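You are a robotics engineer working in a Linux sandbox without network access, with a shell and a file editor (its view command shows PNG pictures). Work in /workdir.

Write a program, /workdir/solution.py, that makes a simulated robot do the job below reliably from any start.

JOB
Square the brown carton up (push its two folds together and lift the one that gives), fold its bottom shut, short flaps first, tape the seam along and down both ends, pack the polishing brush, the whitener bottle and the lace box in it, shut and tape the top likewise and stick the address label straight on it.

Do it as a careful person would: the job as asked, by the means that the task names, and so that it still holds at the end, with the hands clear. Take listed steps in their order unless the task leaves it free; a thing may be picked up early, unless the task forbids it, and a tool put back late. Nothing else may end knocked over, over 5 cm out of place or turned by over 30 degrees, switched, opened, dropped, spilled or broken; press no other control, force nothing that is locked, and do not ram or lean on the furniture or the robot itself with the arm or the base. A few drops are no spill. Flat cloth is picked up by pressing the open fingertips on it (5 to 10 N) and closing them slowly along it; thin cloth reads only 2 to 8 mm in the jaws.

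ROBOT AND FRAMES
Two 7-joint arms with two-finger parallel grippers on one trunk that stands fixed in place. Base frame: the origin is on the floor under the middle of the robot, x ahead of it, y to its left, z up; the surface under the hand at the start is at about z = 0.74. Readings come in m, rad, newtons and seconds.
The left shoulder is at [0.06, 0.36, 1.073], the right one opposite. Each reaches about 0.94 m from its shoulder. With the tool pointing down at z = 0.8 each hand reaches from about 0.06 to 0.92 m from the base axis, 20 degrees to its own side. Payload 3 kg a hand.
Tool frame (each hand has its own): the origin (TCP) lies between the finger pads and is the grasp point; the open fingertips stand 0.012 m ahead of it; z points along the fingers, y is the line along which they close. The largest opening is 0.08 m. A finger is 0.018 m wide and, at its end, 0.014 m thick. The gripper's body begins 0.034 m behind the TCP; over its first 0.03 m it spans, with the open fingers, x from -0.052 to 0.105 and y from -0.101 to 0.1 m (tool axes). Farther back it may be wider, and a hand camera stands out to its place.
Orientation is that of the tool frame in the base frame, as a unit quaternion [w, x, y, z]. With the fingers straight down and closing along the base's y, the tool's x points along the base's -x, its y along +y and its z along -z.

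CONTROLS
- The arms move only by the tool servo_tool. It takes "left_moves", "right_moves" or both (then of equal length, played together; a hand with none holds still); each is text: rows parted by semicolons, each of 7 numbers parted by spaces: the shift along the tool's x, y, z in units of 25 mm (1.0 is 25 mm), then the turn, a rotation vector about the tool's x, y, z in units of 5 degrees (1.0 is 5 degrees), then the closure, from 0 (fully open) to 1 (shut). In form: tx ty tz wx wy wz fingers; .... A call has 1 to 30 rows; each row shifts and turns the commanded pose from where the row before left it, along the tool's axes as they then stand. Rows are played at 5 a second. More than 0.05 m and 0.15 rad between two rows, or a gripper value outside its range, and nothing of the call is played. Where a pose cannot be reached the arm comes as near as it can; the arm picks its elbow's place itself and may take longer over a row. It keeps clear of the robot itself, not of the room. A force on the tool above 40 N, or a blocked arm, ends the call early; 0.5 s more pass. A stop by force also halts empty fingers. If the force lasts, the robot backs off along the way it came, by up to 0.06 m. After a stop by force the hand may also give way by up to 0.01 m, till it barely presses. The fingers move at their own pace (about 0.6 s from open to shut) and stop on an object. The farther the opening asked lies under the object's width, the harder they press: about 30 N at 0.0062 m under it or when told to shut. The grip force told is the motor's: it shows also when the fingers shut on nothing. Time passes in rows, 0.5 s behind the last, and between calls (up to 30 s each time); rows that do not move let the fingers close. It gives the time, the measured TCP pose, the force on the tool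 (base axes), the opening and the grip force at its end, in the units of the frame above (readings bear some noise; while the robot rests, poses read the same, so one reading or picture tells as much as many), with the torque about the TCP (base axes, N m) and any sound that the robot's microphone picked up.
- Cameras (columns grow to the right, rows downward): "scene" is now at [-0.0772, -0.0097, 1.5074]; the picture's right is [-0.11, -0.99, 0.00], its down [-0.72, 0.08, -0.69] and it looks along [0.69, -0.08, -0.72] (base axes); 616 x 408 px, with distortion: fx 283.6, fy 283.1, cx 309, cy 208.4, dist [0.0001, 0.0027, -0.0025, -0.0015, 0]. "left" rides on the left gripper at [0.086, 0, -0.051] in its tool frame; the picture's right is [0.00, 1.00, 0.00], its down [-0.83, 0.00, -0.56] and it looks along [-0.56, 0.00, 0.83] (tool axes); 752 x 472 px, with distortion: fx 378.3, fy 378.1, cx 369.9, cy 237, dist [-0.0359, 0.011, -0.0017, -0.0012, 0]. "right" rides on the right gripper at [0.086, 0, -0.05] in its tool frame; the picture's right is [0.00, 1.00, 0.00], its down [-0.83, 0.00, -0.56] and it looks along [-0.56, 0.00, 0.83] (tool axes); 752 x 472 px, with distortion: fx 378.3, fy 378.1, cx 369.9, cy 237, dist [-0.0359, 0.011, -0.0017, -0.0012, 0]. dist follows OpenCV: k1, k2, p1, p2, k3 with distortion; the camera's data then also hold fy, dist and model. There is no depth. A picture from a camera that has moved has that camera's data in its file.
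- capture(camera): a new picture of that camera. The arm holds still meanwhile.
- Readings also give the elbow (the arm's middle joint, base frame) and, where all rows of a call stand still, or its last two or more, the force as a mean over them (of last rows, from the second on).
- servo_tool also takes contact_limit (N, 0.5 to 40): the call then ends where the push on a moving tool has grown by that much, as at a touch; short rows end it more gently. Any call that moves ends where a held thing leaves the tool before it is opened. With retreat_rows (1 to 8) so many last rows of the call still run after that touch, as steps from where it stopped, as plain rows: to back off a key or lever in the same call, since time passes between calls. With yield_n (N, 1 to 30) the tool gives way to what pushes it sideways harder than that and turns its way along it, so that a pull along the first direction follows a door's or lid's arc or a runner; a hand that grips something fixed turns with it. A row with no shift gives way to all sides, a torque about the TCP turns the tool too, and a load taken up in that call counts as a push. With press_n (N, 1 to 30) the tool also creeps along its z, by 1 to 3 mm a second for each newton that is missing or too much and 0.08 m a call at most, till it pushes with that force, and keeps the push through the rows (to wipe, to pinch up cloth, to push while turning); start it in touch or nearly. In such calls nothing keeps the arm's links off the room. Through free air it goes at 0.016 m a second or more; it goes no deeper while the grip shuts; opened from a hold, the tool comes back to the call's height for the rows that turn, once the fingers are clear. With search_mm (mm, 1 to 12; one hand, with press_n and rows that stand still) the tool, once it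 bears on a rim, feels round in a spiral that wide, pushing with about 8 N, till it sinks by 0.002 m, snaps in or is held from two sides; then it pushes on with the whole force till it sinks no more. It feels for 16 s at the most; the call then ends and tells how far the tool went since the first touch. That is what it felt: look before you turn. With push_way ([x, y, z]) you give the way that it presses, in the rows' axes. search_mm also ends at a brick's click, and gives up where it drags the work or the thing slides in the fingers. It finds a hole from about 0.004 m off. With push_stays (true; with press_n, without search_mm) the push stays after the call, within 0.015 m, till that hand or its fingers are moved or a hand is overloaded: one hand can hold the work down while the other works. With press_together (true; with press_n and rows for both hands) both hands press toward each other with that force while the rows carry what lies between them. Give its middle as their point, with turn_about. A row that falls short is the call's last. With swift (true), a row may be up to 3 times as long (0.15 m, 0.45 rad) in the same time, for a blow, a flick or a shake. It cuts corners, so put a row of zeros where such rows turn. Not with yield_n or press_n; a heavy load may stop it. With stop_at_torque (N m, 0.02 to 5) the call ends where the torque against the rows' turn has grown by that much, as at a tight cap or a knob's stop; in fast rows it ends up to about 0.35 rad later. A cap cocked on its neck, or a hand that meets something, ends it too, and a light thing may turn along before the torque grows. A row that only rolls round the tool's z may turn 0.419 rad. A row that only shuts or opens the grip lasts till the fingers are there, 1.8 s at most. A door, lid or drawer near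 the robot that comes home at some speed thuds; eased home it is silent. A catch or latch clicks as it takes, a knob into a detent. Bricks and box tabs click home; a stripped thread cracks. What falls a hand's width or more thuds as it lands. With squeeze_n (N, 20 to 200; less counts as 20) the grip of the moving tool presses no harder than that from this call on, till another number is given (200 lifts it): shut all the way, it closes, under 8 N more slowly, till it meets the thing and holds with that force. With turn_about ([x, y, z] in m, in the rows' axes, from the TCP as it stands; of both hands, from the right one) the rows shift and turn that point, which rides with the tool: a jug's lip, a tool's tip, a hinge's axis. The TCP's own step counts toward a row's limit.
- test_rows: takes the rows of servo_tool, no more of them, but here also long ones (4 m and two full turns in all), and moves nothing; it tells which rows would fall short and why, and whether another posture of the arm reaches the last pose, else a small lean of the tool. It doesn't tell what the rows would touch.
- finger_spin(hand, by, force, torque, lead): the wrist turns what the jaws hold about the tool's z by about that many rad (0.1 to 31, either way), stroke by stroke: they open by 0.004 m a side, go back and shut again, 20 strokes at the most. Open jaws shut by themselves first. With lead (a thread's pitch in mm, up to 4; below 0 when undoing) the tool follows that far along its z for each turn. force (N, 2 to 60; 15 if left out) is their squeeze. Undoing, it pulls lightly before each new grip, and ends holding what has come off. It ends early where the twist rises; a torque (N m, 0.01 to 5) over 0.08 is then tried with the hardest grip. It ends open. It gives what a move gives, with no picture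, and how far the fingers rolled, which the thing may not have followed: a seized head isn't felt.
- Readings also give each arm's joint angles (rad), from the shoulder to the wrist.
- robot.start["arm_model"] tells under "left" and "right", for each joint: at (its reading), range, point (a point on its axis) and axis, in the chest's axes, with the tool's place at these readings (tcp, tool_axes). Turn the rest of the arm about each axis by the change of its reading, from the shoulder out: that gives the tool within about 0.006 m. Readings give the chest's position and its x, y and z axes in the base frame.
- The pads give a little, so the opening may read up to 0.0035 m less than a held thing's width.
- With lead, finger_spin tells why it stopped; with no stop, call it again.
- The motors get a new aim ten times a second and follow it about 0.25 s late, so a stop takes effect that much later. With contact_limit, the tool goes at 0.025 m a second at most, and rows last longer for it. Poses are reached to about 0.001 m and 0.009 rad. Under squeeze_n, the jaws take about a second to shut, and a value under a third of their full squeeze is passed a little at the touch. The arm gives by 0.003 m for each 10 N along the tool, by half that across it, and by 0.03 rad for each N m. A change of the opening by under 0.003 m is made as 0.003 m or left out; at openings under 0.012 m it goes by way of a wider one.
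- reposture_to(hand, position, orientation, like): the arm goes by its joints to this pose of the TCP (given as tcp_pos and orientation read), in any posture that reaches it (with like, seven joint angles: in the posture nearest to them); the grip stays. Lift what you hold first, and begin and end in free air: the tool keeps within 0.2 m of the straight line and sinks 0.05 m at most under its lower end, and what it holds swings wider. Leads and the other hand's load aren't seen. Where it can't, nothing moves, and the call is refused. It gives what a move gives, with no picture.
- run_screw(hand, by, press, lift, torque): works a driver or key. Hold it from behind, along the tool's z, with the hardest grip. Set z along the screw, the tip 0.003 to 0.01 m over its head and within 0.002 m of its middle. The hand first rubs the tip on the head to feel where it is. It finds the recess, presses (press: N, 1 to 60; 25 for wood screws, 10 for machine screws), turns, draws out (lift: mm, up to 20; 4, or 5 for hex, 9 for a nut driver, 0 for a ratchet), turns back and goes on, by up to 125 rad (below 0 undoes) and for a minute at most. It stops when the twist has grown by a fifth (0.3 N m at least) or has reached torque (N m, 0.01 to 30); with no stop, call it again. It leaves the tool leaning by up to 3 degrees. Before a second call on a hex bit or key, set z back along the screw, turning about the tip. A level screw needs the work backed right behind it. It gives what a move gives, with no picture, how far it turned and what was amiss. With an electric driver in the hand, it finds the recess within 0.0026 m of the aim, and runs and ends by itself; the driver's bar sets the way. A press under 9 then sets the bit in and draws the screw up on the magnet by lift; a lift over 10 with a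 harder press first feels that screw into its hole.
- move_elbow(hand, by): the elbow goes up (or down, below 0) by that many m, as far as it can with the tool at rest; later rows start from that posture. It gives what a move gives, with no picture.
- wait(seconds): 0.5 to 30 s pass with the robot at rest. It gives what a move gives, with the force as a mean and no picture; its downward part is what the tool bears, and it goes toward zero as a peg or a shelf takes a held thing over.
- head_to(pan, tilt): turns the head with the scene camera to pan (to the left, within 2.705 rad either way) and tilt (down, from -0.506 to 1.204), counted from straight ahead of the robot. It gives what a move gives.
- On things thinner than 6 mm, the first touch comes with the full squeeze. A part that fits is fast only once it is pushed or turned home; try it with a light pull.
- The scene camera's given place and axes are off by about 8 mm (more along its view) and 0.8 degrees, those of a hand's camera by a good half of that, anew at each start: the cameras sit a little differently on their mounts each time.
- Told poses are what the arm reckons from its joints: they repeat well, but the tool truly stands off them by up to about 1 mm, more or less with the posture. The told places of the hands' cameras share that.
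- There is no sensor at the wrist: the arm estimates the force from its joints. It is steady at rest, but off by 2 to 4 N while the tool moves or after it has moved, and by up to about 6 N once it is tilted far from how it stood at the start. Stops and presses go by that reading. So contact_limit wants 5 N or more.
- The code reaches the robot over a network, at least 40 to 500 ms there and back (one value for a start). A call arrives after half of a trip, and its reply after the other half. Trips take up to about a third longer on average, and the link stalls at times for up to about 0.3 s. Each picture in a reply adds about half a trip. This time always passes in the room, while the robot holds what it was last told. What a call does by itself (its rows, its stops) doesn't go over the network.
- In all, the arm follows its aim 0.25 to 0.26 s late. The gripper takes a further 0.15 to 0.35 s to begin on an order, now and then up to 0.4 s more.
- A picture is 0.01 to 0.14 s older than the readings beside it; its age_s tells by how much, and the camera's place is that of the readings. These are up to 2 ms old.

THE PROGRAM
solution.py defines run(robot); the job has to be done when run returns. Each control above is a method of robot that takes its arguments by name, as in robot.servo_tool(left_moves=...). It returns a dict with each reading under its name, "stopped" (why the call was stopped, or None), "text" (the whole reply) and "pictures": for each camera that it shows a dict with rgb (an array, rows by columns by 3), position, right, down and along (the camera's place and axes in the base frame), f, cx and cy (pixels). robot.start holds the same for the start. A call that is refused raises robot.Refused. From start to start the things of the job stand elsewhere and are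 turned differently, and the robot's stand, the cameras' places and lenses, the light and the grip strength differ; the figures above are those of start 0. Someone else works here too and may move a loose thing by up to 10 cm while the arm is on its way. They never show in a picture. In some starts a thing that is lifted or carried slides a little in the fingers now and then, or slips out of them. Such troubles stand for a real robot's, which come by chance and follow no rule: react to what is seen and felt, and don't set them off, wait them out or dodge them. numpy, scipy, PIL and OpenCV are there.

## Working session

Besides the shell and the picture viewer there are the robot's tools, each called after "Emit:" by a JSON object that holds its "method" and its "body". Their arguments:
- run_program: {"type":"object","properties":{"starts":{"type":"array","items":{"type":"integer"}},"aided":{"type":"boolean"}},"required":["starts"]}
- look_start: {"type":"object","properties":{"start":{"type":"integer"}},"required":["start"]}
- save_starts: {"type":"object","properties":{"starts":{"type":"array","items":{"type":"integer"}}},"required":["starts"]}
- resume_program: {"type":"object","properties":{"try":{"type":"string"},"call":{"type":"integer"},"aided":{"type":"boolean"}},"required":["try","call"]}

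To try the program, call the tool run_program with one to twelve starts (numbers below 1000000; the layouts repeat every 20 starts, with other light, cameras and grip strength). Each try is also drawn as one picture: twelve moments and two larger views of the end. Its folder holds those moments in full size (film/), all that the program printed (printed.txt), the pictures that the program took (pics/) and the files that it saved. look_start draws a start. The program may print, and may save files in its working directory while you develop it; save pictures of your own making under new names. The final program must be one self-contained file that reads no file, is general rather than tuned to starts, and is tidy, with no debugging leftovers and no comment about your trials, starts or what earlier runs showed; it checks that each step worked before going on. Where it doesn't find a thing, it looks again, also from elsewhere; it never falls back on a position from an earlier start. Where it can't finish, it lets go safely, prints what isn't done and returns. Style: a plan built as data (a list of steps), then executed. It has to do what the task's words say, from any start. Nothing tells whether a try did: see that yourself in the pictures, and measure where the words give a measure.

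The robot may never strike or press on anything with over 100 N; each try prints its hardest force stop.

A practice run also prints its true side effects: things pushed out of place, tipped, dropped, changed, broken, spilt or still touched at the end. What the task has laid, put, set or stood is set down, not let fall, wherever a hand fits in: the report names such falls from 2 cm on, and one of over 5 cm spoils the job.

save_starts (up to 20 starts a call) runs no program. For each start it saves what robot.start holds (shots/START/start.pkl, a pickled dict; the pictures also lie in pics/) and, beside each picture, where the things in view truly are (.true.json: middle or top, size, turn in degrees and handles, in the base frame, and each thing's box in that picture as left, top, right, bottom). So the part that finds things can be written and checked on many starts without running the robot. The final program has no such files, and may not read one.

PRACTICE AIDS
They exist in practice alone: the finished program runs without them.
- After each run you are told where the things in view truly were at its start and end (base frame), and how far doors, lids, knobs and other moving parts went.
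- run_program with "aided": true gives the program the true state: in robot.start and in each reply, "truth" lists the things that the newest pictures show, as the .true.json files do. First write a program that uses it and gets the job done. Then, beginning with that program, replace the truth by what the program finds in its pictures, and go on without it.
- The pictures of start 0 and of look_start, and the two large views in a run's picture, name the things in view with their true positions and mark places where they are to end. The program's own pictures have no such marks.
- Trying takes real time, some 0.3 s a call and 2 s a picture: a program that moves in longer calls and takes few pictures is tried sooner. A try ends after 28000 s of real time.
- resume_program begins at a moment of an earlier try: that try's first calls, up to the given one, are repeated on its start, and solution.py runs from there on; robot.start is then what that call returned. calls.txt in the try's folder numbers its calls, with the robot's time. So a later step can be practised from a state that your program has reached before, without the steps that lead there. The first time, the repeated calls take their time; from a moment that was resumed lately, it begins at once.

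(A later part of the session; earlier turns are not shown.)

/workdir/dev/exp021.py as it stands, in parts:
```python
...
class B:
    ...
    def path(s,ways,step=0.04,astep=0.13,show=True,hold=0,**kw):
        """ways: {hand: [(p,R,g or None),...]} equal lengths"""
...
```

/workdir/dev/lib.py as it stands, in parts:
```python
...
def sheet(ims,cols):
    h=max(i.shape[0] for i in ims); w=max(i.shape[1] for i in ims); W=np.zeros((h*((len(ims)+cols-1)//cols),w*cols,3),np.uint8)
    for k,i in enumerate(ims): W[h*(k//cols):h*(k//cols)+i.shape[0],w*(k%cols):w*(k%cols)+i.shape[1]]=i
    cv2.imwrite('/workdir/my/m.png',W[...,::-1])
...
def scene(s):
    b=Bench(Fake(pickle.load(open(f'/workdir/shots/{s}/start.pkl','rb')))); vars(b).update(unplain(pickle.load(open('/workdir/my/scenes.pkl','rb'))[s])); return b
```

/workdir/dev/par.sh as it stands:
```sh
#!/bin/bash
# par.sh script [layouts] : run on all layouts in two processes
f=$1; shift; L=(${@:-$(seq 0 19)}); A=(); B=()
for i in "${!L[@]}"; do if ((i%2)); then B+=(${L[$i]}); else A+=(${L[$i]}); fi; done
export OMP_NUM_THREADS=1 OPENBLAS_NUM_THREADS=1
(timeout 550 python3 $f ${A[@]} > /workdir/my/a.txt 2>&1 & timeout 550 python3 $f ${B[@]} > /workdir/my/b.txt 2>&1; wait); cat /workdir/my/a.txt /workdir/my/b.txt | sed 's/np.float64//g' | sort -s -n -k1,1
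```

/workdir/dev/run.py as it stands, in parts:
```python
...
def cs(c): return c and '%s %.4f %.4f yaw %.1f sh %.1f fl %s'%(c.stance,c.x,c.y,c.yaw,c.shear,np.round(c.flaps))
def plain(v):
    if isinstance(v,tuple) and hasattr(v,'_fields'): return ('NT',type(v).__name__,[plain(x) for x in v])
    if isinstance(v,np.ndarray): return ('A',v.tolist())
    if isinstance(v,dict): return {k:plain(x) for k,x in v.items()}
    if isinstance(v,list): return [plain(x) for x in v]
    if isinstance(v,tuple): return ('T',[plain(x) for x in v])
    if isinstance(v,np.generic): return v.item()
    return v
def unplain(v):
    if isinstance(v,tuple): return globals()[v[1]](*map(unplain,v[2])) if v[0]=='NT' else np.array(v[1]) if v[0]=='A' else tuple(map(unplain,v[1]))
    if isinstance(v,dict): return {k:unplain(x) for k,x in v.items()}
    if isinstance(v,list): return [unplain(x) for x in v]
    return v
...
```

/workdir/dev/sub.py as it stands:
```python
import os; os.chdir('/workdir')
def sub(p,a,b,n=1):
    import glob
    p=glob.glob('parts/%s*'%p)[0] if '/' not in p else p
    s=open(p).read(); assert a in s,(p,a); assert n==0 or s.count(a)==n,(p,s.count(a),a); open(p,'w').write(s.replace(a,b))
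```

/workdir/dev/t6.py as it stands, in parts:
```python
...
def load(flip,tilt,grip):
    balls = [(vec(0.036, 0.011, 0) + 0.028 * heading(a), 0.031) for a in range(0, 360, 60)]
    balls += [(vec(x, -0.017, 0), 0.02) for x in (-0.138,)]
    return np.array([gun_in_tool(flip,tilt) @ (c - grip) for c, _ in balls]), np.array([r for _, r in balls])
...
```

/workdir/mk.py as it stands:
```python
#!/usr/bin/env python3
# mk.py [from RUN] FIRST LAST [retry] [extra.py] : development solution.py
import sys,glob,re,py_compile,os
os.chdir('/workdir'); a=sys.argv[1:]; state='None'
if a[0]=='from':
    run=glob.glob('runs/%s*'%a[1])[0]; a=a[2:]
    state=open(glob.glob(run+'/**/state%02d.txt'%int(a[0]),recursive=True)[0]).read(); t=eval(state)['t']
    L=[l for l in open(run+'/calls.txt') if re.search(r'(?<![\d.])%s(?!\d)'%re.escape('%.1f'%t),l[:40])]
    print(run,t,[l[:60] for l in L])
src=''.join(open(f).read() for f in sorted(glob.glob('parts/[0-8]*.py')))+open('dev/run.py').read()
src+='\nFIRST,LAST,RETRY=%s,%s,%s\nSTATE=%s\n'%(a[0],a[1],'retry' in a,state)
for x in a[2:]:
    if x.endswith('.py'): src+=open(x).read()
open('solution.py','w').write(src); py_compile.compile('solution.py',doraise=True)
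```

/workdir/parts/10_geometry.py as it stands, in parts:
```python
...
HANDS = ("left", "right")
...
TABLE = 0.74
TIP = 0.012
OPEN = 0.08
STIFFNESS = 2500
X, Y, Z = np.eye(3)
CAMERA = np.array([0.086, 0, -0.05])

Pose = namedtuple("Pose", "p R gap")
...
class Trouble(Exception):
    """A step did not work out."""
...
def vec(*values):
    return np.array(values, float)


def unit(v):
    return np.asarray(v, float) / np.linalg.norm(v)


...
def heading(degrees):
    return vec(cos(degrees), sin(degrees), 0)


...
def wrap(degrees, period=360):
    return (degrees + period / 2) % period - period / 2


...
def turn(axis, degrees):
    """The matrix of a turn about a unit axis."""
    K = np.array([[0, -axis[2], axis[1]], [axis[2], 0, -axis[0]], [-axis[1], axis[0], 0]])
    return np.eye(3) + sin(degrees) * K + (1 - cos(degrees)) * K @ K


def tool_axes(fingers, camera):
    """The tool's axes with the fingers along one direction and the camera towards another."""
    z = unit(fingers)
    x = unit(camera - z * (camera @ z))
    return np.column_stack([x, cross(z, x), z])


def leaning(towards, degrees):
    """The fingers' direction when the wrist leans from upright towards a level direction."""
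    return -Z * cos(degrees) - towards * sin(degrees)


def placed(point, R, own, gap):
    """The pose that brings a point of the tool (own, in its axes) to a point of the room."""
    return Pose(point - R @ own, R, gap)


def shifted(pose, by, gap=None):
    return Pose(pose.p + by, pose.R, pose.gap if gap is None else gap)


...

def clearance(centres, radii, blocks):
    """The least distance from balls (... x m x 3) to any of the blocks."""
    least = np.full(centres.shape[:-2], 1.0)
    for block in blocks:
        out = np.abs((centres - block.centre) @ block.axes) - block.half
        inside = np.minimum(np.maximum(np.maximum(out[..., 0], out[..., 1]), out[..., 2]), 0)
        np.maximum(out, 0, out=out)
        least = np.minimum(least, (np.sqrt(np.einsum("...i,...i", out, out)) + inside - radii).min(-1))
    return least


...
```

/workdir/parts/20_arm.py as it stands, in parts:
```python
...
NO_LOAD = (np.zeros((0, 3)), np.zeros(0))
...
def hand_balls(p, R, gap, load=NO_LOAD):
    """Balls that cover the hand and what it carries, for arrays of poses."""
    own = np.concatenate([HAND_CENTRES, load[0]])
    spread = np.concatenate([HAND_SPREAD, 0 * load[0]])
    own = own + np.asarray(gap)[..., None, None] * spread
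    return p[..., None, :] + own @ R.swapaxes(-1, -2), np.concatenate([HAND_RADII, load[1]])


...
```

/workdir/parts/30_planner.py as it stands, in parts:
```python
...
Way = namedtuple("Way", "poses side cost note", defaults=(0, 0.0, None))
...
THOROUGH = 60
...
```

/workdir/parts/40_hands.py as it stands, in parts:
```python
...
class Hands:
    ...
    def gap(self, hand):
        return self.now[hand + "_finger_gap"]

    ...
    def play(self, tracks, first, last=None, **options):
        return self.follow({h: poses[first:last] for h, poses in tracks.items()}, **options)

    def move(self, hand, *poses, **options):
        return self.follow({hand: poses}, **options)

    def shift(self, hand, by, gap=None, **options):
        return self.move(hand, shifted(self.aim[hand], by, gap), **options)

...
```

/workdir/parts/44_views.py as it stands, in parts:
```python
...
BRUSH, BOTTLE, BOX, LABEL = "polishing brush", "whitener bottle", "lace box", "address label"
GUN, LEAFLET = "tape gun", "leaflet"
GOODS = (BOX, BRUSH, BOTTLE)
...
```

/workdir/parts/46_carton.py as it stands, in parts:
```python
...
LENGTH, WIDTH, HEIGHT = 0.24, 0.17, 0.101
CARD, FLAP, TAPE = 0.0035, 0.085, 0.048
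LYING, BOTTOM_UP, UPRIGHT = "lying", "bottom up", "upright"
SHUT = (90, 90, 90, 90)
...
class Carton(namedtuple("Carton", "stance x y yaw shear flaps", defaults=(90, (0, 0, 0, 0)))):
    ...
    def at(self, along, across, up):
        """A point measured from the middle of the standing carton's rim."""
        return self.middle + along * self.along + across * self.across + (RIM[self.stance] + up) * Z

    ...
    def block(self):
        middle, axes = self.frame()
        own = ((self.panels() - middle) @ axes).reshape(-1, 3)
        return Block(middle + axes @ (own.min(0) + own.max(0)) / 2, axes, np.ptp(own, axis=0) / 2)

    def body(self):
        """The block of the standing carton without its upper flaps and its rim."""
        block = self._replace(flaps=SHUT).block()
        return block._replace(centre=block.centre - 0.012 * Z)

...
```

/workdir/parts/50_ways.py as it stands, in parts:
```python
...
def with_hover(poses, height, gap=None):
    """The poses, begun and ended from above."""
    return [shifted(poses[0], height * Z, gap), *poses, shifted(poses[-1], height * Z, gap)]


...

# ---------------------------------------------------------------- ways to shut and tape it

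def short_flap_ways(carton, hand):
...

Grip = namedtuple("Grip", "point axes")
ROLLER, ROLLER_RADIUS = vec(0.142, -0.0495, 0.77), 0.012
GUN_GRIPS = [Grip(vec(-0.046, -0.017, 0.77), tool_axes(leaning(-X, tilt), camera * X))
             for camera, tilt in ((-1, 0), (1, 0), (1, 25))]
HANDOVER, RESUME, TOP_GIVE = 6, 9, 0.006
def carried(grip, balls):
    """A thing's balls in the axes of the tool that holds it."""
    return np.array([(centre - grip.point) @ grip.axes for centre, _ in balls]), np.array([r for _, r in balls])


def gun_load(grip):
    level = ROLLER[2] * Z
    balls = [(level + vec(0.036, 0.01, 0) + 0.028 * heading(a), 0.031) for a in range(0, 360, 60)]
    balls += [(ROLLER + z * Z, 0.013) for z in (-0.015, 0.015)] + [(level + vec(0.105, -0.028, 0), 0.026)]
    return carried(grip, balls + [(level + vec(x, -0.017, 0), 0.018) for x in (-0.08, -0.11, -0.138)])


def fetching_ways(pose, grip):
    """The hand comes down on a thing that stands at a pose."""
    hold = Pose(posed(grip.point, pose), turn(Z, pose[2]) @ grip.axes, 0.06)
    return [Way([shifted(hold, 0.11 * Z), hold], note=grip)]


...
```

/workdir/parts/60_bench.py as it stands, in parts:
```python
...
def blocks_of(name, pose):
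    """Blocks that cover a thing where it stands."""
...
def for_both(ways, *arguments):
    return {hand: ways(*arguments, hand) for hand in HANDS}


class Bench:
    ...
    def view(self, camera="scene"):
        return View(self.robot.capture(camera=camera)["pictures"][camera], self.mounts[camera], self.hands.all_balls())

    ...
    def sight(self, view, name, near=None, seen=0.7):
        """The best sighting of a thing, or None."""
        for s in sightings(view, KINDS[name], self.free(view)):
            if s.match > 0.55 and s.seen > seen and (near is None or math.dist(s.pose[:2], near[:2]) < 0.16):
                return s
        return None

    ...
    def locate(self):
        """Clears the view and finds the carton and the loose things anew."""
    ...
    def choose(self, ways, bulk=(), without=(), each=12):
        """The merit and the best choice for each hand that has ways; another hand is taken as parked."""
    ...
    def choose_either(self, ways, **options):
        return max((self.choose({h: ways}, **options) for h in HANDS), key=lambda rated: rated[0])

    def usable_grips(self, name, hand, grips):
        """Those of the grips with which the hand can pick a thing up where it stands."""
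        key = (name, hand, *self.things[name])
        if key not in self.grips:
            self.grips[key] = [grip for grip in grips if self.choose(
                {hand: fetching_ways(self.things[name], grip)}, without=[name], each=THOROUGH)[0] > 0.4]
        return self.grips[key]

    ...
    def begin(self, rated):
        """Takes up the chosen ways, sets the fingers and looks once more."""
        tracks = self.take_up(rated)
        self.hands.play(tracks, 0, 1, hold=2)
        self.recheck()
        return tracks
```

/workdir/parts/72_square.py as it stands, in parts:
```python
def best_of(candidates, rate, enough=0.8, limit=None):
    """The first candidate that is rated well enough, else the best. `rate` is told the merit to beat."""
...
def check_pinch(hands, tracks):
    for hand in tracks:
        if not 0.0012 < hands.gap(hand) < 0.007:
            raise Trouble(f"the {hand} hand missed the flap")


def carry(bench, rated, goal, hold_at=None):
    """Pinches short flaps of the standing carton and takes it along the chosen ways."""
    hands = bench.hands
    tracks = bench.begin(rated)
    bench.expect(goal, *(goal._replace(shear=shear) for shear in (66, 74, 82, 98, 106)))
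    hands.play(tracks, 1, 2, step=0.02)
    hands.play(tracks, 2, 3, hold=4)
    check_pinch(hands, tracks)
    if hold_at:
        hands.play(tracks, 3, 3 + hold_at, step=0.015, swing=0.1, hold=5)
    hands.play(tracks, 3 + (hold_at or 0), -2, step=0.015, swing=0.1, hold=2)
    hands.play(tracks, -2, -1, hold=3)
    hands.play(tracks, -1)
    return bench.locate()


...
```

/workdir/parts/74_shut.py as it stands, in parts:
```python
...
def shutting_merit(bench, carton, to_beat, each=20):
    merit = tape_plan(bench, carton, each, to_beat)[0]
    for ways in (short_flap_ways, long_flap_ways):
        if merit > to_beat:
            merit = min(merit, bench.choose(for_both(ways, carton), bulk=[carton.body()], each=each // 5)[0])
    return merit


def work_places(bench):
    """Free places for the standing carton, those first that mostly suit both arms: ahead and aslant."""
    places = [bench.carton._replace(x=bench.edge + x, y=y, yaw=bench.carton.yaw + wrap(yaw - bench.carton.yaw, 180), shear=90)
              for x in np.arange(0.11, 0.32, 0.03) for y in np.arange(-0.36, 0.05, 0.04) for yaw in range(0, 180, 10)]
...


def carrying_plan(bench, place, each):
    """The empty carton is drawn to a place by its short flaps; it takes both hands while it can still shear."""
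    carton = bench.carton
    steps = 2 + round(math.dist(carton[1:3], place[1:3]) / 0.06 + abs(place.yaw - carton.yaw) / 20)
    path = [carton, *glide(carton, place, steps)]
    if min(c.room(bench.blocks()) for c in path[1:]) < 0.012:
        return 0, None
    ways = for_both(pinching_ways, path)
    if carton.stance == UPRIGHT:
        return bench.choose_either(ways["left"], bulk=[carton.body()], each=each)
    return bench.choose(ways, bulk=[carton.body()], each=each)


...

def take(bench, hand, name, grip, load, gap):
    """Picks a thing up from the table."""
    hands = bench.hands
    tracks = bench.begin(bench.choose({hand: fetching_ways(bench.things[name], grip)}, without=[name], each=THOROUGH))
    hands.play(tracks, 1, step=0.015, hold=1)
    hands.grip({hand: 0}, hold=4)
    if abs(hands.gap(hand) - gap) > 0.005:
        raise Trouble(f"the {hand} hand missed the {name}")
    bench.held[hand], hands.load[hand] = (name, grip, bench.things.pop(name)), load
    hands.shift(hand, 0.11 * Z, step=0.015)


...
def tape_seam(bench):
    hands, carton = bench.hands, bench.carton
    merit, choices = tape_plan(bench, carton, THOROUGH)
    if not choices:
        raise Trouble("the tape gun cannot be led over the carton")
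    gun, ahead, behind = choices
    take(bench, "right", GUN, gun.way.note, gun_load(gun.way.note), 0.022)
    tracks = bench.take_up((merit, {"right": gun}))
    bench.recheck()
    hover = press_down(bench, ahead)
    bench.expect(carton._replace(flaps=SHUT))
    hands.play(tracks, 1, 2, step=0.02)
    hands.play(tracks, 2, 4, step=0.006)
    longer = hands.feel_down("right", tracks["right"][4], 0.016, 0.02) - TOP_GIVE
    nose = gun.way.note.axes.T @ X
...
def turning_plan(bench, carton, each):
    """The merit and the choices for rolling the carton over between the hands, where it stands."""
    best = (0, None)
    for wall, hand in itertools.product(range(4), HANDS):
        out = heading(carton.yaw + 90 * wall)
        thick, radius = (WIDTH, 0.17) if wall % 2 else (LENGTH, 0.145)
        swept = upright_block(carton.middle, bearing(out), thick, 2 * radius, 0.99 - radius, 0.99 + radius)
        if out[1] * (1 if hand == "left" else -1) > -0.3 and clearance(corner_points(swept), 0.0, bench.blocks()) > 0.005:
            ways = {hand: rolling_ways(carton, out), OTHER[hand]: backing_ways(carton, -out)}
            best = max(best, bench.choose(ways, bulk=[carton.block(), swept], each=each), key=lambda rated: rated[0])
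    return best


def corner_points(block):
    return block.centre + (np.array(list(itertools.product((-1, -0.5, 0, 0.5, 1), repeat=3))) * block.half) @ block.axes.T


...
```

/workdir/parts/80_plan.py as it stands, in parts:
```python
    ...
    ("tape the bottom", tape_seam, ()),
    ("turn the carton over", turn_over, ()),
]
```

```bash
cd /workdir; python3 - <<'EOF'
exec(open('dev/sub.py').read())
sub('50','''# ---------------------------------------------------------------- ways to shut and tape it
''','''def caging_ways(path, hand):
    """The open fingers straddle a corner of a carton whose flaps are folded, and go along with it through a path."""
    ways = []
    for (end, side), (lean, camera) in itertools.product(itertools.product((1, -1), repeat=2), ((0, 1), (20, 1), (0, -1))):
        poses = []
        for carton, off in ((path[0], 0.016), *((carton, -0.002) for carton in path), (path[-1], 0.016)):
            out = unit(end * carton.along + side * carton.across)
            point = carton.at(end * (LENGTH / 2 + CARD), side * (WIDTH / 2 + CARD), -0.02) + (off - 0.035) * out
            poses.append(placed(point, tool_axes(leaning(out, lean), camera * out), vec(-0.009 * camera, 0, TIP), 0.07))
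        if camera > 0 or path[0].shut:
            ways.append(Way(with_hover(poses, 0.08), (end + 2 * side) * (1 if hand == "left" else -1)))
    return ways


# ---------------------------------------------------------------- ways to shut and tape it
''')
sub('72','''    """Pinches short flaps of the standing carton and takes it along the chosen ways."""''','''    """Takes hold of the standing carton and draws it along the chosen ways."""''')
sub('72','''        if not 0.0012 < hands.gap(hand) < 0.007:''','''        if hands.aim[hand].gap == 0 and not 0.0012 < hands.gap(hand) < 0.007:''')
sub('72','''    hands.play(tracks, 2, 3, hold=4)
''','''    hands.play(tracks, 2, 3, step=0.005, hold=4)
''')
sub('74','''    """The empty carton is drawn to a place by its short flaps; it takes both hands while it can still shear."""''',
'''    """The carton is drawn by its short flaps while they stand, by one alone once it cannot shear, else by two corners."""''')
sub('74','''    ways = for_both(pinching_ways, path)
    if carton.stance == UPRIGHT:
        return bench.choose_either(ways["left"], bulk=[carton.body()], each=each)
    return bench.choose(ways, bulk=[carton.body()], each=each)
''','''    if max(carton.flaps) > 15:
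        return bench.choose(for_both(caging_ways, path), each=each)
    ways = for_both(pinching_ways, path)
    if carton.stance == UPRIGHT:
        return bench.choose_either(ways["left"], bulk=[carton.body()], each=each)
    return bench.choose(ways, bulk=[carton.body()], each=each)
''')
sub('74','''def corner_points(block):
    return block.centre + (np.array(list(itertools.product((-1, -0.5, 0, 0.5, 1), repeat=3))) * block.half) @ block.axes.T
''','''def turning_merit(bench, carton, to_beat, each=20):
    return 1 if carton.stance == UPRIGHT else turning_plan(bench, carton, each // 2)[0]
''')
sub('74','corner_points(swept)','points_of(swept)')
sub('10','''def clearance(centres''','''def points_of(block):
    return block.centre + (np.array(list(itertools.product(np.linspace(-1, 1, 5), repeat=3))) * block.half) @ block.axes.T


def clearance(centres''')
sub('80','''    ("turn the carton over"''','''    ("make room to turn it", move_to_work_place, (turning_merit,)),
    ("turn the carton over"''')
EOF
cat > dev/f11.py <<'EOF'
exec(open('/workdir/dev/lib.py').read())
for s in map(int,sys.argv[1:]):
    b=scene(s); t=time.time()
    c=unplain(pickle.load(open(f'/workdir/my/work{s}.pkl','rb')))._replace(flaps=SHUT); b.carton=c
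    m0=turning_merit(b,c,0,60); m,p=m0,c
    def rate(place, to_beat):
        merit = turning_merit(b, place, to_beat)
        return min(merit, 2 * carrying_plan(b, place, 4)[0]) if merit > to_beat else 0
    if m0<0.8: m,p=best_of(work_places(b), rate, 0.85, limit=400)
    print(s,cs(c)[9:35],'m0 %.2f'%m0,cs(p),'%.2f'%m,'%.0fs'%(time.time()-t),flush=True)
    pickle.dump(plain(p),open(f'/workdir/my/turn{s}.pkl','wb'))
EOF
dev/par.sh dev/f11.py
```

```text
0  0.5240 -0.2000 yaw -150.0 m0 1.14 bottom up 0.5240 -0.2000 yaw -150.0 sh 90.0 fl [90 90 90 90] 1.14 0s
1  0.5220 -0.1600 yaw -150.0 m0 1.31 bottom up 0.5220 -0.1600 yaw -150.0 sh 90.0 fl [90 90 90 90] 1.31 0s
2  0.4960 -0.1600 yaw -130.0 m0 0.00 bottom up 0.4960 -0.1600 yaw -160.0 sh 90.0 fl [90 90 90 90] 1.29 0s
3  0.4360 -0.2400 yaw -80.0  m0 0.83 bottom up 0.4360 -0.2400 yaw -80.0 sh 90.0 fl [90 90 90 90] 0.83 0s
4  0.5000 -0.1600 yaw -130.0 m0 0.00 bottom up 0.5000 -0.1600 yaw -160.0 sh 90.0 fl [90 90 90 90] 1.32 0s
5  0.5180 -0.2400 yaw -140.0 m0 0.00 bottom up 0.4880 -0.2800 yaw -160.0 sh 90.0 fl [90 90 90 90] 1.22 2s
6  0.5240 -0.1600 yaw -150.0 m0 1.18 bottom up 0.5240 -0.1600 yaw -150.0 sh 90.0 fl [90 90 90 90] 1.18 0s
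7  0.4880 -0.1600 yaw -130.0 m0 0.00 bottom up 0.4880 -0.2000 yaw -160.0 sh 90.0 fl [90 90 90 90] 1.22 0s
8  0.5300 -0.2000 yaw -140.0 m0 0.00 bottom up 0.4400 -0.2000 yaw -170.0 sh 90.0 fl [90 90 90 90] 1.24 3s
9  0.5000 -0.2000 yaw -130.0 m0 0.00 bottom up 0.5000 -0.1600 yaw -170.0 sh 90.0 fl [90 90 90 90] 1.14 0s
10  0.5260 -0.1600 yaw -140.0 m0 0.00 bottom up 0.4960 -0.2000 yaw -140.0 sh 90.0 fl [90 90 90 90] 0.89 1s
11  0.5280 -0.1600 yaw -150.0 m0 1.17 bottom up 0.5280 -0.1600 yaw -150.0 sh 90.0 fl [90 90 90 90] 1.17 0s
12  0.3760 -0.2000 yaw 0.0 sh m0 0.73 bottom up 0.4660 -0.1600 yaw 10.0 sh 90.0 fl [90 90 90 90] 1.30 1s
13  0.5260 -0.2000 yaw -140.0 m0 0.00 bottom up 0.4960 -0.2000 yaw -160.0 sh 90.0 fl [90 90 90 90] 1.28 0s
14  0.5280 -0.2000 yaw -150.0 m0 0.41 bottom up 0.5280 -0.2400 yaw -160.0 sh 90.0 fl [90 90 90 90] 0.93 1s
15  0.5480 -0.1600 yaw -150.0 m0 0.74 bottom up 0.5180 -0.1600 yaw -150.0 sh 90.0 fl [90 90 90 90] 0.96 1s
16  0.3800 -0.1600 yaw -170.0 m0 0.29 bottom up 0.5000 -0.1600 yaw -160.0 sh 90.0 fl [90 90 90 90] 1.27 0s
17  0.5180 -0.1600 yaw -150.0 m0 1.32 bottom up 0.5180 -0.1600 yaw -150.0 sh 90.0 fl [90 90 90 90] 1.32 0s
18  0.4660 -0.1200 yaw -130.0 m0 0.00 bottom up 0.4660 -0.1600 yaw -160.0 sh 90.0 fl [90 90 90 90] 1.20 0s
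19  0.6540 -0.2000 yaw -30.0  m0 0.00 bottom up 0.6240 -0.2000 yaw 30.0 sh 90.0 fl [90 90 90 90] 1.14 0s
```

```bash
cd /workdir; python3 - <<'EOF'
exec(open('dev/sub.py').read())
sub('50','''Grip = namedtuple("Grip", "point axes")''','''Grip = namedtuple("Grip", "point axes width")''')
sub('50','''tool_axes(leaning(-X, tilt), camera * X))
''','''tool_axes(leaning(-X, tilt), camera * X), 0.022)
''')
sub('50','''turn(Z, pose[2]) @ grip.axes, 0.06)''','''turn(Z, pose[2]) @ grip.axes, min(grip.width + 0.036, 0.072))''')
s=open('parts/50_ways.py').read()
s+='''

# ---------------------------------------------------------------- ways to pack it

GOODS_GRIPS = {
    BOX: [Grip(vec(0.006 * camera, 0, TABLE + 0.021), tool_axes(-Z, camera * X), 0.048) for camera in (1, -1)],
    BRUSH: [Grip(vec(-0.014 * camera, 0, TABLE + 0.029), tool_axes(-Z, camera * X), 0.042) for camera in (1, -1)],
    BOTTLE: [Grip((TABLE + 0.068) * Z, tool_axes(leaning(heading(a), 20), heading(a)), 0.028) for a in range(0, 360, 30)],
}


def goods_load(name, grip):
    spots = {BOX: ((-0.02, 0.015), (0.02, 0.015)), BRUSH: ((-0.04, 0.019), (0, 0.019), (0.04, 0.019)), BOTTLE: ((0, 0.02),)}
    return carried(grip, [(vec(x, 0, TABLE + z), 0.03) for x, z in spots[name]])


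def stowing_ways(carton, name):
    """The hand barely fits the carton, so first one side of it and then the other passes the flaps' edges.

    Box and brush are slanted towards opposite ends; the bottle stands in the corner that they leave.
    """
    end, side = {BOX: (-1, -1), BRUSH: (1, 1), BOTTLE: (-1, 1)}[name]
    if name == BOTTLE:
        line = [(0, 0.052, 0.19, -20, 0), (0, 0.052, 0.055, -20, 0), (0, 0.041, 0.045, -20, 0), (0.004, 0.042, 0.015, -20, 0),
                (0.013, 0.045, -0.008, -20, 0), (0.013, 0.045, -0.03, -20, 0)]
    else:
        line = [(0, 0.012, 0.155, 10, 0), (0, 0.012, 0.038, 10, 0), (0, 0.028, 0.034, 10, 0), (0.006, 0.027, 0, 5, 5),
                (0.028, 0.0265, -0.04, 0, 18), (0.028, 0.0265, -0.07 if name == BOX else -0.0635, 0, 18)]
    poses = []
    for along, across, up, pitch, roll in line:
        R = turn(-end * carton.across, roll) @ tool_axes(leaning(side * carton.across, pitch), -side * carton.across)
        poses.append(Pose(carton.at(end * along, side * across, up), R, 0.0))
    gap = GOODS_GRIPS[name][0].width + 0.018
    return [Way([*poses, shifted(poses[-2], 0.01 * Z, gap), shifted(poses[-1], 0.19 * Z, gap)])]
'''
open('parts/50_ways.py','w').write(s)
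sub('74','''def take(bench, hand, name, grip, load, gap):
    """Picks a thing up from the table."""
    hands = bench.hands
    tracks = bench.begin(bench.choose({hand: fetching_ways(bench.things[name], grip)}, without=[name], each=THOROUGH))
    hands.play(tracks, 1, step=0.015, hold=1)
    hands.grip({hand: 0}, hold=4)
    if abs(hands.gap(hand) - gap) > 0.005:
        raise Trouble(f"the {hand} hand missed the {name}")
    bench.held[hand], hands.load[hand] = (name, grip, bench.things.pop(name)), load
    hands.shift(hand, 0.11 * Z, step=0.015)
''','''def take(bench, hand, name, grips, squeeze):
    """Picks a thing up from the table, after a last look at it from above."""
    hands, pose = bench.hands, bench.things[name]
    rated = bench.choose({hand: [way for grip in grips for way in fetching_ways(pose, grip)]}, without=[name], each=THOROUGH)
    bench.begin(rated)
    grip = rated[1][hand].way.note
    seen = bench.sight(bench.view(hand), name, pose, seen=0.3)
    if not seen:
        raise Trouble(f"the {name} is not under the hand")
    print(name, 'seen', seen.pose - pose, seen.match, seen.seen)
    yaw = 0 if name == BOTTLE else wrap(seen.pose[2] - pose[2], 360 if name == GUN else 180)
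    if math.dist(seen.pose[:2], pose[:2]) > 0.008 or abs(yaw) > 8:
        bench.things[name] = seen.pose
        raise Trouble(f"the {name} has been moved")
    hands.move(hand, fetching_ways(pose, grip)[0].poses[1], step=0.015, hold=1)
    hands.grip({hand: 0}, hold=6, squeeze_n=squeeze)
    if abs(hands.gap(hand) - grip.width) > 0.005:
        raise Trouble(f"the {hand} hand missed the {name}")
    bench.held[hand] = name, grip, bench.things.pop(name)
    hands.load[hand] = gun_load(grip) if name == GUN else goods_load(name, grip)
    hands.shift(hand, 0.11 * Z, step=0.015)
''')
sub('74','''take(bench, "right", GUN, gun.way.note, gun_load(gun.way.note), 0.022)''','''take(bench, "right", GUN, [gun.way.note], FIRM)''')
sub('10','''STIFFNESS = 2500
''','''STIFFNESS = 2500
GENTLE, FIRM = 20, 200
''')
open('parts/76_pack.py','w').write('''

def stowing_plan(bench, carton, name, each):
    """The merit and the choice of the hand that is best placed to put a thing in."""
    able = [h for h in HANDS if bench.usable_grips(name, h, GOODS_GRIPS[name])]
    return max((bench.choose({h: stowing_ways(carton, name)}, each=each) for h in able), key=lambda rated: rated[0],
               default=(0, None))


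def packing_merit(bench, carton, to_beat, each=20):
    merit = shutting_merit(bench, carton, to_beat, each)
    for name in GOODS:
        if merit > to_beat and name in bench.things:
            merit = min(merit, stowing_plan(bench, carton, name, each // 2)[0])
    return merit


def pack(bench, name):
    hands = bench.hands
    if name not in bench.things:
        return
    choices = stowing_plan(bench, bench.carton, name, THOROUGH)[1]
    if not choices:
        raise Trouble(f"no hand can bring the {name} into the carton")
    hand, = choices
    width = GOODS_GRIPS[name][0].width
    take(bench, hand, name, bench.usable_grips(name, hand, GOODS_GRIPS[name]), GENTLE)
    tracks = bench.begin((1, choices))
    bench.view(hand)
    hands.play(tracks, 1, 5, step=0.008, swing=0.05, hold=1)
    bench.view(hand)
    hands.play(tracks, 5, 6, step=0.004, hold=1, contact_limit=8)
    if abs(hands.gap(hand) - width) > 0.005 or hands.pose(hand).p[2] > tracks[hand][5].p[2] + 0.015:
        raise Trouble(f"the {name} did not reach the carton's floor")
    hands.grip({hand: tracks[hand][-1].gap}, squeeze_n=FIRM)
    del bench.held[hand]
    hands.load[hand] = NO_LOAD
    hands.play(tracks, 6, step=0.012)
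    bench.view(hand)
    bench.locate()
''')
sub('80','''turn_over, ()),
''','''turn_over, ()),
    ("bring it within reach again", move_to_work_place, (packing_merit,)),
    ("pack the lace box", pack, (BOX,)),
    ("pack the polishing brush", pack, (BRUSH,)),
    ("pack the whitener bottle", pack, (BOTTLE,)),
    ("fold the top's short flaps", fold_short_flaps, ()),
    ("fold the top's long flaps", fold_long_flaps, ()),
    ("tape the top", tape_seam, ()),
''')
EOF
cat > dev/f13.py <<'EOF'
exec(open('/workdir/dev/lib.py').read())
for s in map(int,sys.argv[1:]):
    b=scene(s); t=time.time()
    c=unplain(pickle.load(open(f'/workdir/my/turn{s}.pkl','rb')))._replace(stance=UPRIGHT,flaps=(0,)*4); b.carton=c
    g=[[len(b.usable_grips(n,h,GOODS_GRIPS[n])) for h in HANDS] for n in GOODS]
    m0=packing_merit(b,c,0,60); m,p=m0,c
    def rate(place, to_beat):
        merit = packing_merit(b, place, to_beat)
        return min(merit, 2 * carrying_plan(b, place, 4)[0]) if merit > to_beat else 0
    if m0<0.8: m,p=best_of(work_places(b), rate, 0.85, limit=400)
    print(s,g,cs(c)[7:33],'m0 %.2f'%m0,str(cs(p))[7:33],'%.2f'%m,'%.0fs'%(time.time()-t),flush=True)
    pickle.dump(plain(p),open(f'/workdir/my/pack{s}.pkl','wb'))
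EOF
dev/par.sh dev/f13.py; ./mk.py from 042 9 11
```

```text
0 [[2, 2], [2, 0], [12, 12]]  0.5240 -0.2000 yaw -150.0 m0 0.76  0.5240 -0.2000 yaw -150.0 0.75 26s
1 [[0, 2], [0, 1], [10, 11]]  0.5220 -0.1600 yaw -150.0 m0 0.05  0.4920 -0.2000 yaw -150.0 0.86 2s
2 [[0, 0], [2, 2], [11, 11]]  0.4960 -0.1600 yaw -160.0 m0 0.00  0.00 42s
3 [[1, 1], [2, 2], [11, 11]]  0.4360 -0.2400 yaw -80.0  m0 0.00  0.4660 -0.2400 yaw -70.0  0.32 25s
4 [[0, 1], [2, 2], [3, 4]]  0.5000 -0.1600 yaw -160.0 m0 0.00  0.4100 -0.2000 yaw -160.0 0.92 5s
5 [[0, 0], [0, 0], [10, 10]]  0.4880 -0.2800 yaw -160.0 m0 0.00  0.00 55s
6 [[2, 2], [1, 1], [12, 8]]  0.5240 -0.1600 yaw -150.0 m0 0.44  0.5240 -0.2400 yaw -140.0 0.84 34s
7 [[2, 2], [1, 1], [11, 11]]  0.4880 -0.2000 yaw -160.0 m0 0.64  0.4880 -0.2400 yaw -150.0 0.88 4s
8 [[2, 2], [0, 0], [12, 11]]  0.4400 -0.2000 yaw -170.0 m0 0.00  0.00 47s
9 [[2, 2], [2, 2], [7, 11]]  0.5000 -0.1600 yaw -170.0 m0 0.00  0.4100 -0.2000 yaw -160.0 0.95 4s
10 [[0, 0], [0, 0], [10, 11]]  0.4960 -0.2000 yaw -140.0 m0 0.00  0.00 45s
11 [[1, 1], [2, 2], [12, 12]]  0.5280 -0.1600 yaw -150.0 m0 0.45  0.5280 -0.2400 yaw -140.0 0.84 29s
12 [[2, 2], [2, 2], [7, 8]]  0.4660 -0.1600 yaw 10.0 s m0 0.00  0.4060 -0.1600 yaw 50.0 s 0.85 24s
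13 [[2, 2], [2, 2], [12, 11]]  0.4960 -0.2000 yaw -160.0 m0 0.61  0.4960 -0.2400 yaw -150.0 1.13 6s
14 [[1, 1], [2, 2], [10, 6]]  0.5280 -0.2400 yaw -160.0 m0 0.33  0.5280 -0.2400 yaw -150.0 1.02 3s
15 [[1, 0], [2, 2], [10, 10]]  0.5180 -0.1600 yaw -150.0 m0 0.60  0.4880 -0.2000 yaw -140.0 1.09 6s
16 [[1, 2], [2, 2], [10, 10]]  0.5000 -0.1600 yaw -160.0 m0 0.00  0.4700 -0.2000 yaw -140.0 0.93 3s
17 [[1, 2], [1, 1], [11, 5]]  0.5180 -0.1600 yaw -150.0 m0 0.06  0.4880 -0.2000 yaw -150.0 0.85 3s
18 [[1, 2], [2, 2], [11, 7]]  0.4660 -0.1600 yaw -160.0 m0 0.00  0.4060 -0.2000 yaw -130.0 0.92 8s
19 [[1, 1], [2, 2], [10, 6]]  0.6240 -0.2000 yaw 30.0 s m0 0.00  0.6540 -0.2000 yaw -30.0  0.59 25s
runs/042_start5 483.9 ['207 483.9 s reposture_to\n']
```

Emit:
{"method": "resume_program", "body": {"try": "042_start5", "call": 208, "aided": true}}

```text
start 5: the program ran to its end; ended at 564 s after 37 calls; force stops 0; side effects: none; picture: runs/048_start5/film.png
truly, at the start (base frame, m): brown carton middle [0.514, -0.248, 0.742], turned -89.0 degrees; polishing brush middle [0.385, -0.021, 0.759], turned -164.0 degrees; brown carton inside top [0.469, -0.249, 0.828], turned -89.0 degrees; whitener bottle middle [0.37, 0.09, 0.775], turned -24.0 degrees; lace box middle [0.462, 0.131, 0.755], turned 178.0 degrees; address label middle [0.523, -0.015, 0.815], turned -87.0 degrees; label feeder middle [0.549, -0.013, 0.777], turned -87.0 degrees; brown carton back bottom flap middle [0.423, -0.42, 0.752], turned to 0.0 degrees (shut 90.0, open 0.0); brown carton front bottom flap middle [0.42, -0.25, 0.742], turned to 0.0 degrees (shut 90.0, open 0.0); brown carton left bottom flap middle [0.423, -0.215, 0.749], turned to 0.0 degrees (shut 90.0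, open 0.0); brown carton back wall middle [0.517, -0.418, 0.752], turned to 178.0 degrees (shut 90.0, open 0.0); brown carton left wall middle [0.513, -0.213, 0.749], turned to 2.0 degrees (shut 90.0, open 0.0); brown carton back top flap middle [0.61, -0.416, 0.752], turned to 0.0 degrees (shut 90.0, open 0.0); brown carton front top flap middle [0.608, -0.247, 0.742], turned to 0.0 degrees (shut 90.0, open 0.0); brown carton left top flap middle [0.603, -0.212, 0.749], turned to 0.0 degrees (shut 90.0, open 0.0); steel rod middle [0.505, 0.302, 0.762], turned 0.0 degrees
truly, at the end (base frame, m): brown carton middle [0.448, -0.198, 0.792], turned 20.0 degrees; polishing brush middle [0.385, -0.021, 0.759], turned -164.0 degrees; brown carton inside top [0.477, -0.279, 0.748], turned 20.0 degrees; whitener bottle middle [0.37, 0.09, 0.775], turned -24.0 degrees; lace box middle [0.462, 0.131, 0.755], turned 178.0 degrees; address label middle [0.523, -0.015, 0.815], turned -87.0 degrees; brown carton back top flap middle [0.508, -0.36, 0.886], turned to 0.8 degrees (shut 90.0, open 0.0); brown carton left top flap middle [0.362, -0.321, 0.882], turned to -1.3 degrees (shut 90.0, open 0.0); brown carton front top flap middle [0.448, -0.198, 0.886], turned to 0.2 degrees (shut 90.0, open 0.0); brown carton right top flap middle [0.592, -0.238, 0.882], turned to 0.5 degrees (shut 90.0, open 0.0); brown carton back wall middle [0.508, -0.361, 0.792], turned to 90.4 degrees (shut 90.0, open 0.0); brown carton left wall middle [0.363, -0.321, 0.792], turned to 89.6 degrees (shut 90.0, open 0.0); steel rod middle [0.505, 0.404, 0.762], turned 0.0 degrees; steel rod middle [0.505, 0.37, 0.762], turned 0.0 degrees; steel rod middle [0.505, 0.438, 0.762], turned 0.0 degrees
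truly, parts that move: brown carton back bottom flap turns from 90 (shut) to 0 (open) degrees: 0 at the start, 0 to 90.4 on the way, 90.4 at the end; brown carton front bottom flap turns from 90 (shut) to 0 (open) degrees: 0 at the start, 0 to 90.5 on the way, 90.4 at the end; brown carton left bottom flap turns from 90 (shut) to 0 (open) degrees: 0 at the start, 0 to 94.2 on the way, 92.5 at the end; brown carton back wall turns from 90 (shut) to 0 (open) degrees: 178 at the start, 90.3 to 178 on the way, 90.4 at the end; brown carton left wall turns from 90 (shut) to 0 (open) degrees: 2 at the start, 2 to 89.7 on the way, 89.6 at the end; brown carton back top flap turns from 90 (shut) to 0 (open) degrees: 0 at the start, 0 to 0.8 on the way, 0.8 at the end; brown carton front top flap turns from 90 (shut) to 0 (open) degrees: 0 at the start, 0 to 1.2 on the way, 0.2 at the end; brown carton left top flap turns from 90 (shut) to 0 (open) degrees: 0 at the start, -1.3 to 0 on the way, -1.3 at the end
9 make room to turn it t=511 real 27 cpu 7 bottom up 0.4795 -0.2783 yaw -159.8 sh 91.7 fl [89. 89. 91. 90.] | [0.453, -0.199, 0.876] -159.0/90 RBF=93 BBF=90 FBF=90 LBF=94 LW=90
10 turn the carton over t=564 real 53 cpu 2 upright 0.4751 -0.2784 yaw -160.2 sh 91.0 fl [0. 2. 2. 2.] | [0.448, -0.198, 0.792] 20.0/90 LW=90
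```

```bash
cd /workdir
cat > dev/f14.py <<'EOF'
exec(open('/workdir/dev/lib.py').read())
ims=[]
for s in range(20):
    b=scene(s); im=np.full((330,300,3),255,np.uint8)
    P=lambda p:(int(150-(p[1]-0.06)*600),int(320-(p[0]-b.edge)*600))
    cv2.line(im,(0,320),(300,320),(0,0,0))
    for n,col in ((BOX,(255,140,0)),(BRUSH,(120,40,20)),(BOTTLE,(0,0,255)),(LABEL,(0,0,0))):
        for k in blocks_of(n,b.things[n]):
            c=[k.centre+k.axes@(k.half*(i,j,0)) for i,j in ((1,1),(1,-1),(-1,-1),(-1,1))]
            cv2.polylines(im,[np.array([P(p) for p in c])],True,col,2)
    out=[]
    for n in (BOX,BRUSH):
        for g in GOODS_GRIPS[n]:
            w=fetching_ways(b.things[n],g)[0].poses[1]
            c,r=hand_balls(w.p,w.R,w.gap)
            out.append(n[0]+':'+','.join('%s%d'%(m[0],1000*d) for m in (*GOODS,LABEL) if m!=n for d in [clearance(c,r,blocks_of(m,b.things[m]))] if d<0.004))
    print(s,out)
    cv2.putText(im,str(s),(5,20),0,0.7,(0,0,0),2); cv2.rectangle(im,(0,0),(299,329),(180,180,180)); ims.append(im)
sheet(ims,5)
EOF
OMP_NUM_THREADS=1 python3 dev/f14.py
```

```text
0 ['l:', 'l:', 'p:a3', 'p:']
1 ['l:', 'l:', 'p:w-8', 'p:w1']
2 ['l:a-21', 'l:a-21', 'p:', 'p:']
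3 ['l:', 'l:w-9', 'p:', 'p:']
4 ['l:w-9', 'l:', 'p:', 'p:']
5 ['l:a-14', 'l:a-9', 'p:w-3,a-6', 'p:w-6']
6 ['l:', 'l:', 'p:a-7', 'p:a2']
7 ['l:', 'l:', 'p:', 'p:a-9']
8 ['l:', 'l:', 'p:a-1', 'p:a-8']
9 ['l:', 'l:', 'p:', 'p:']
10 ['l:a-21', 'l:a-17', 'p:a-4', 'p:a-3']
11 ['l:a1', 'l:', 'p:', 'p:']
12 ['l:', 'l:', 'p:', 'p:']
13 ['l:', 'l:', 'p:', 'p:']
14 ['l:a-15', 'l:', 'p:', 'p:']
15 ['l:', 'l:a-8', 'p:', 'p:']
16 ['l:', 'l:', 'p:', 'p:']
17 ['l:w3', 'l:', 'p:a-7', 'p:a3']
18 ['l:', 'l:', 'p:', 'p:']
19 ['l:w0', 'l:', 'p:', 'p:']
```

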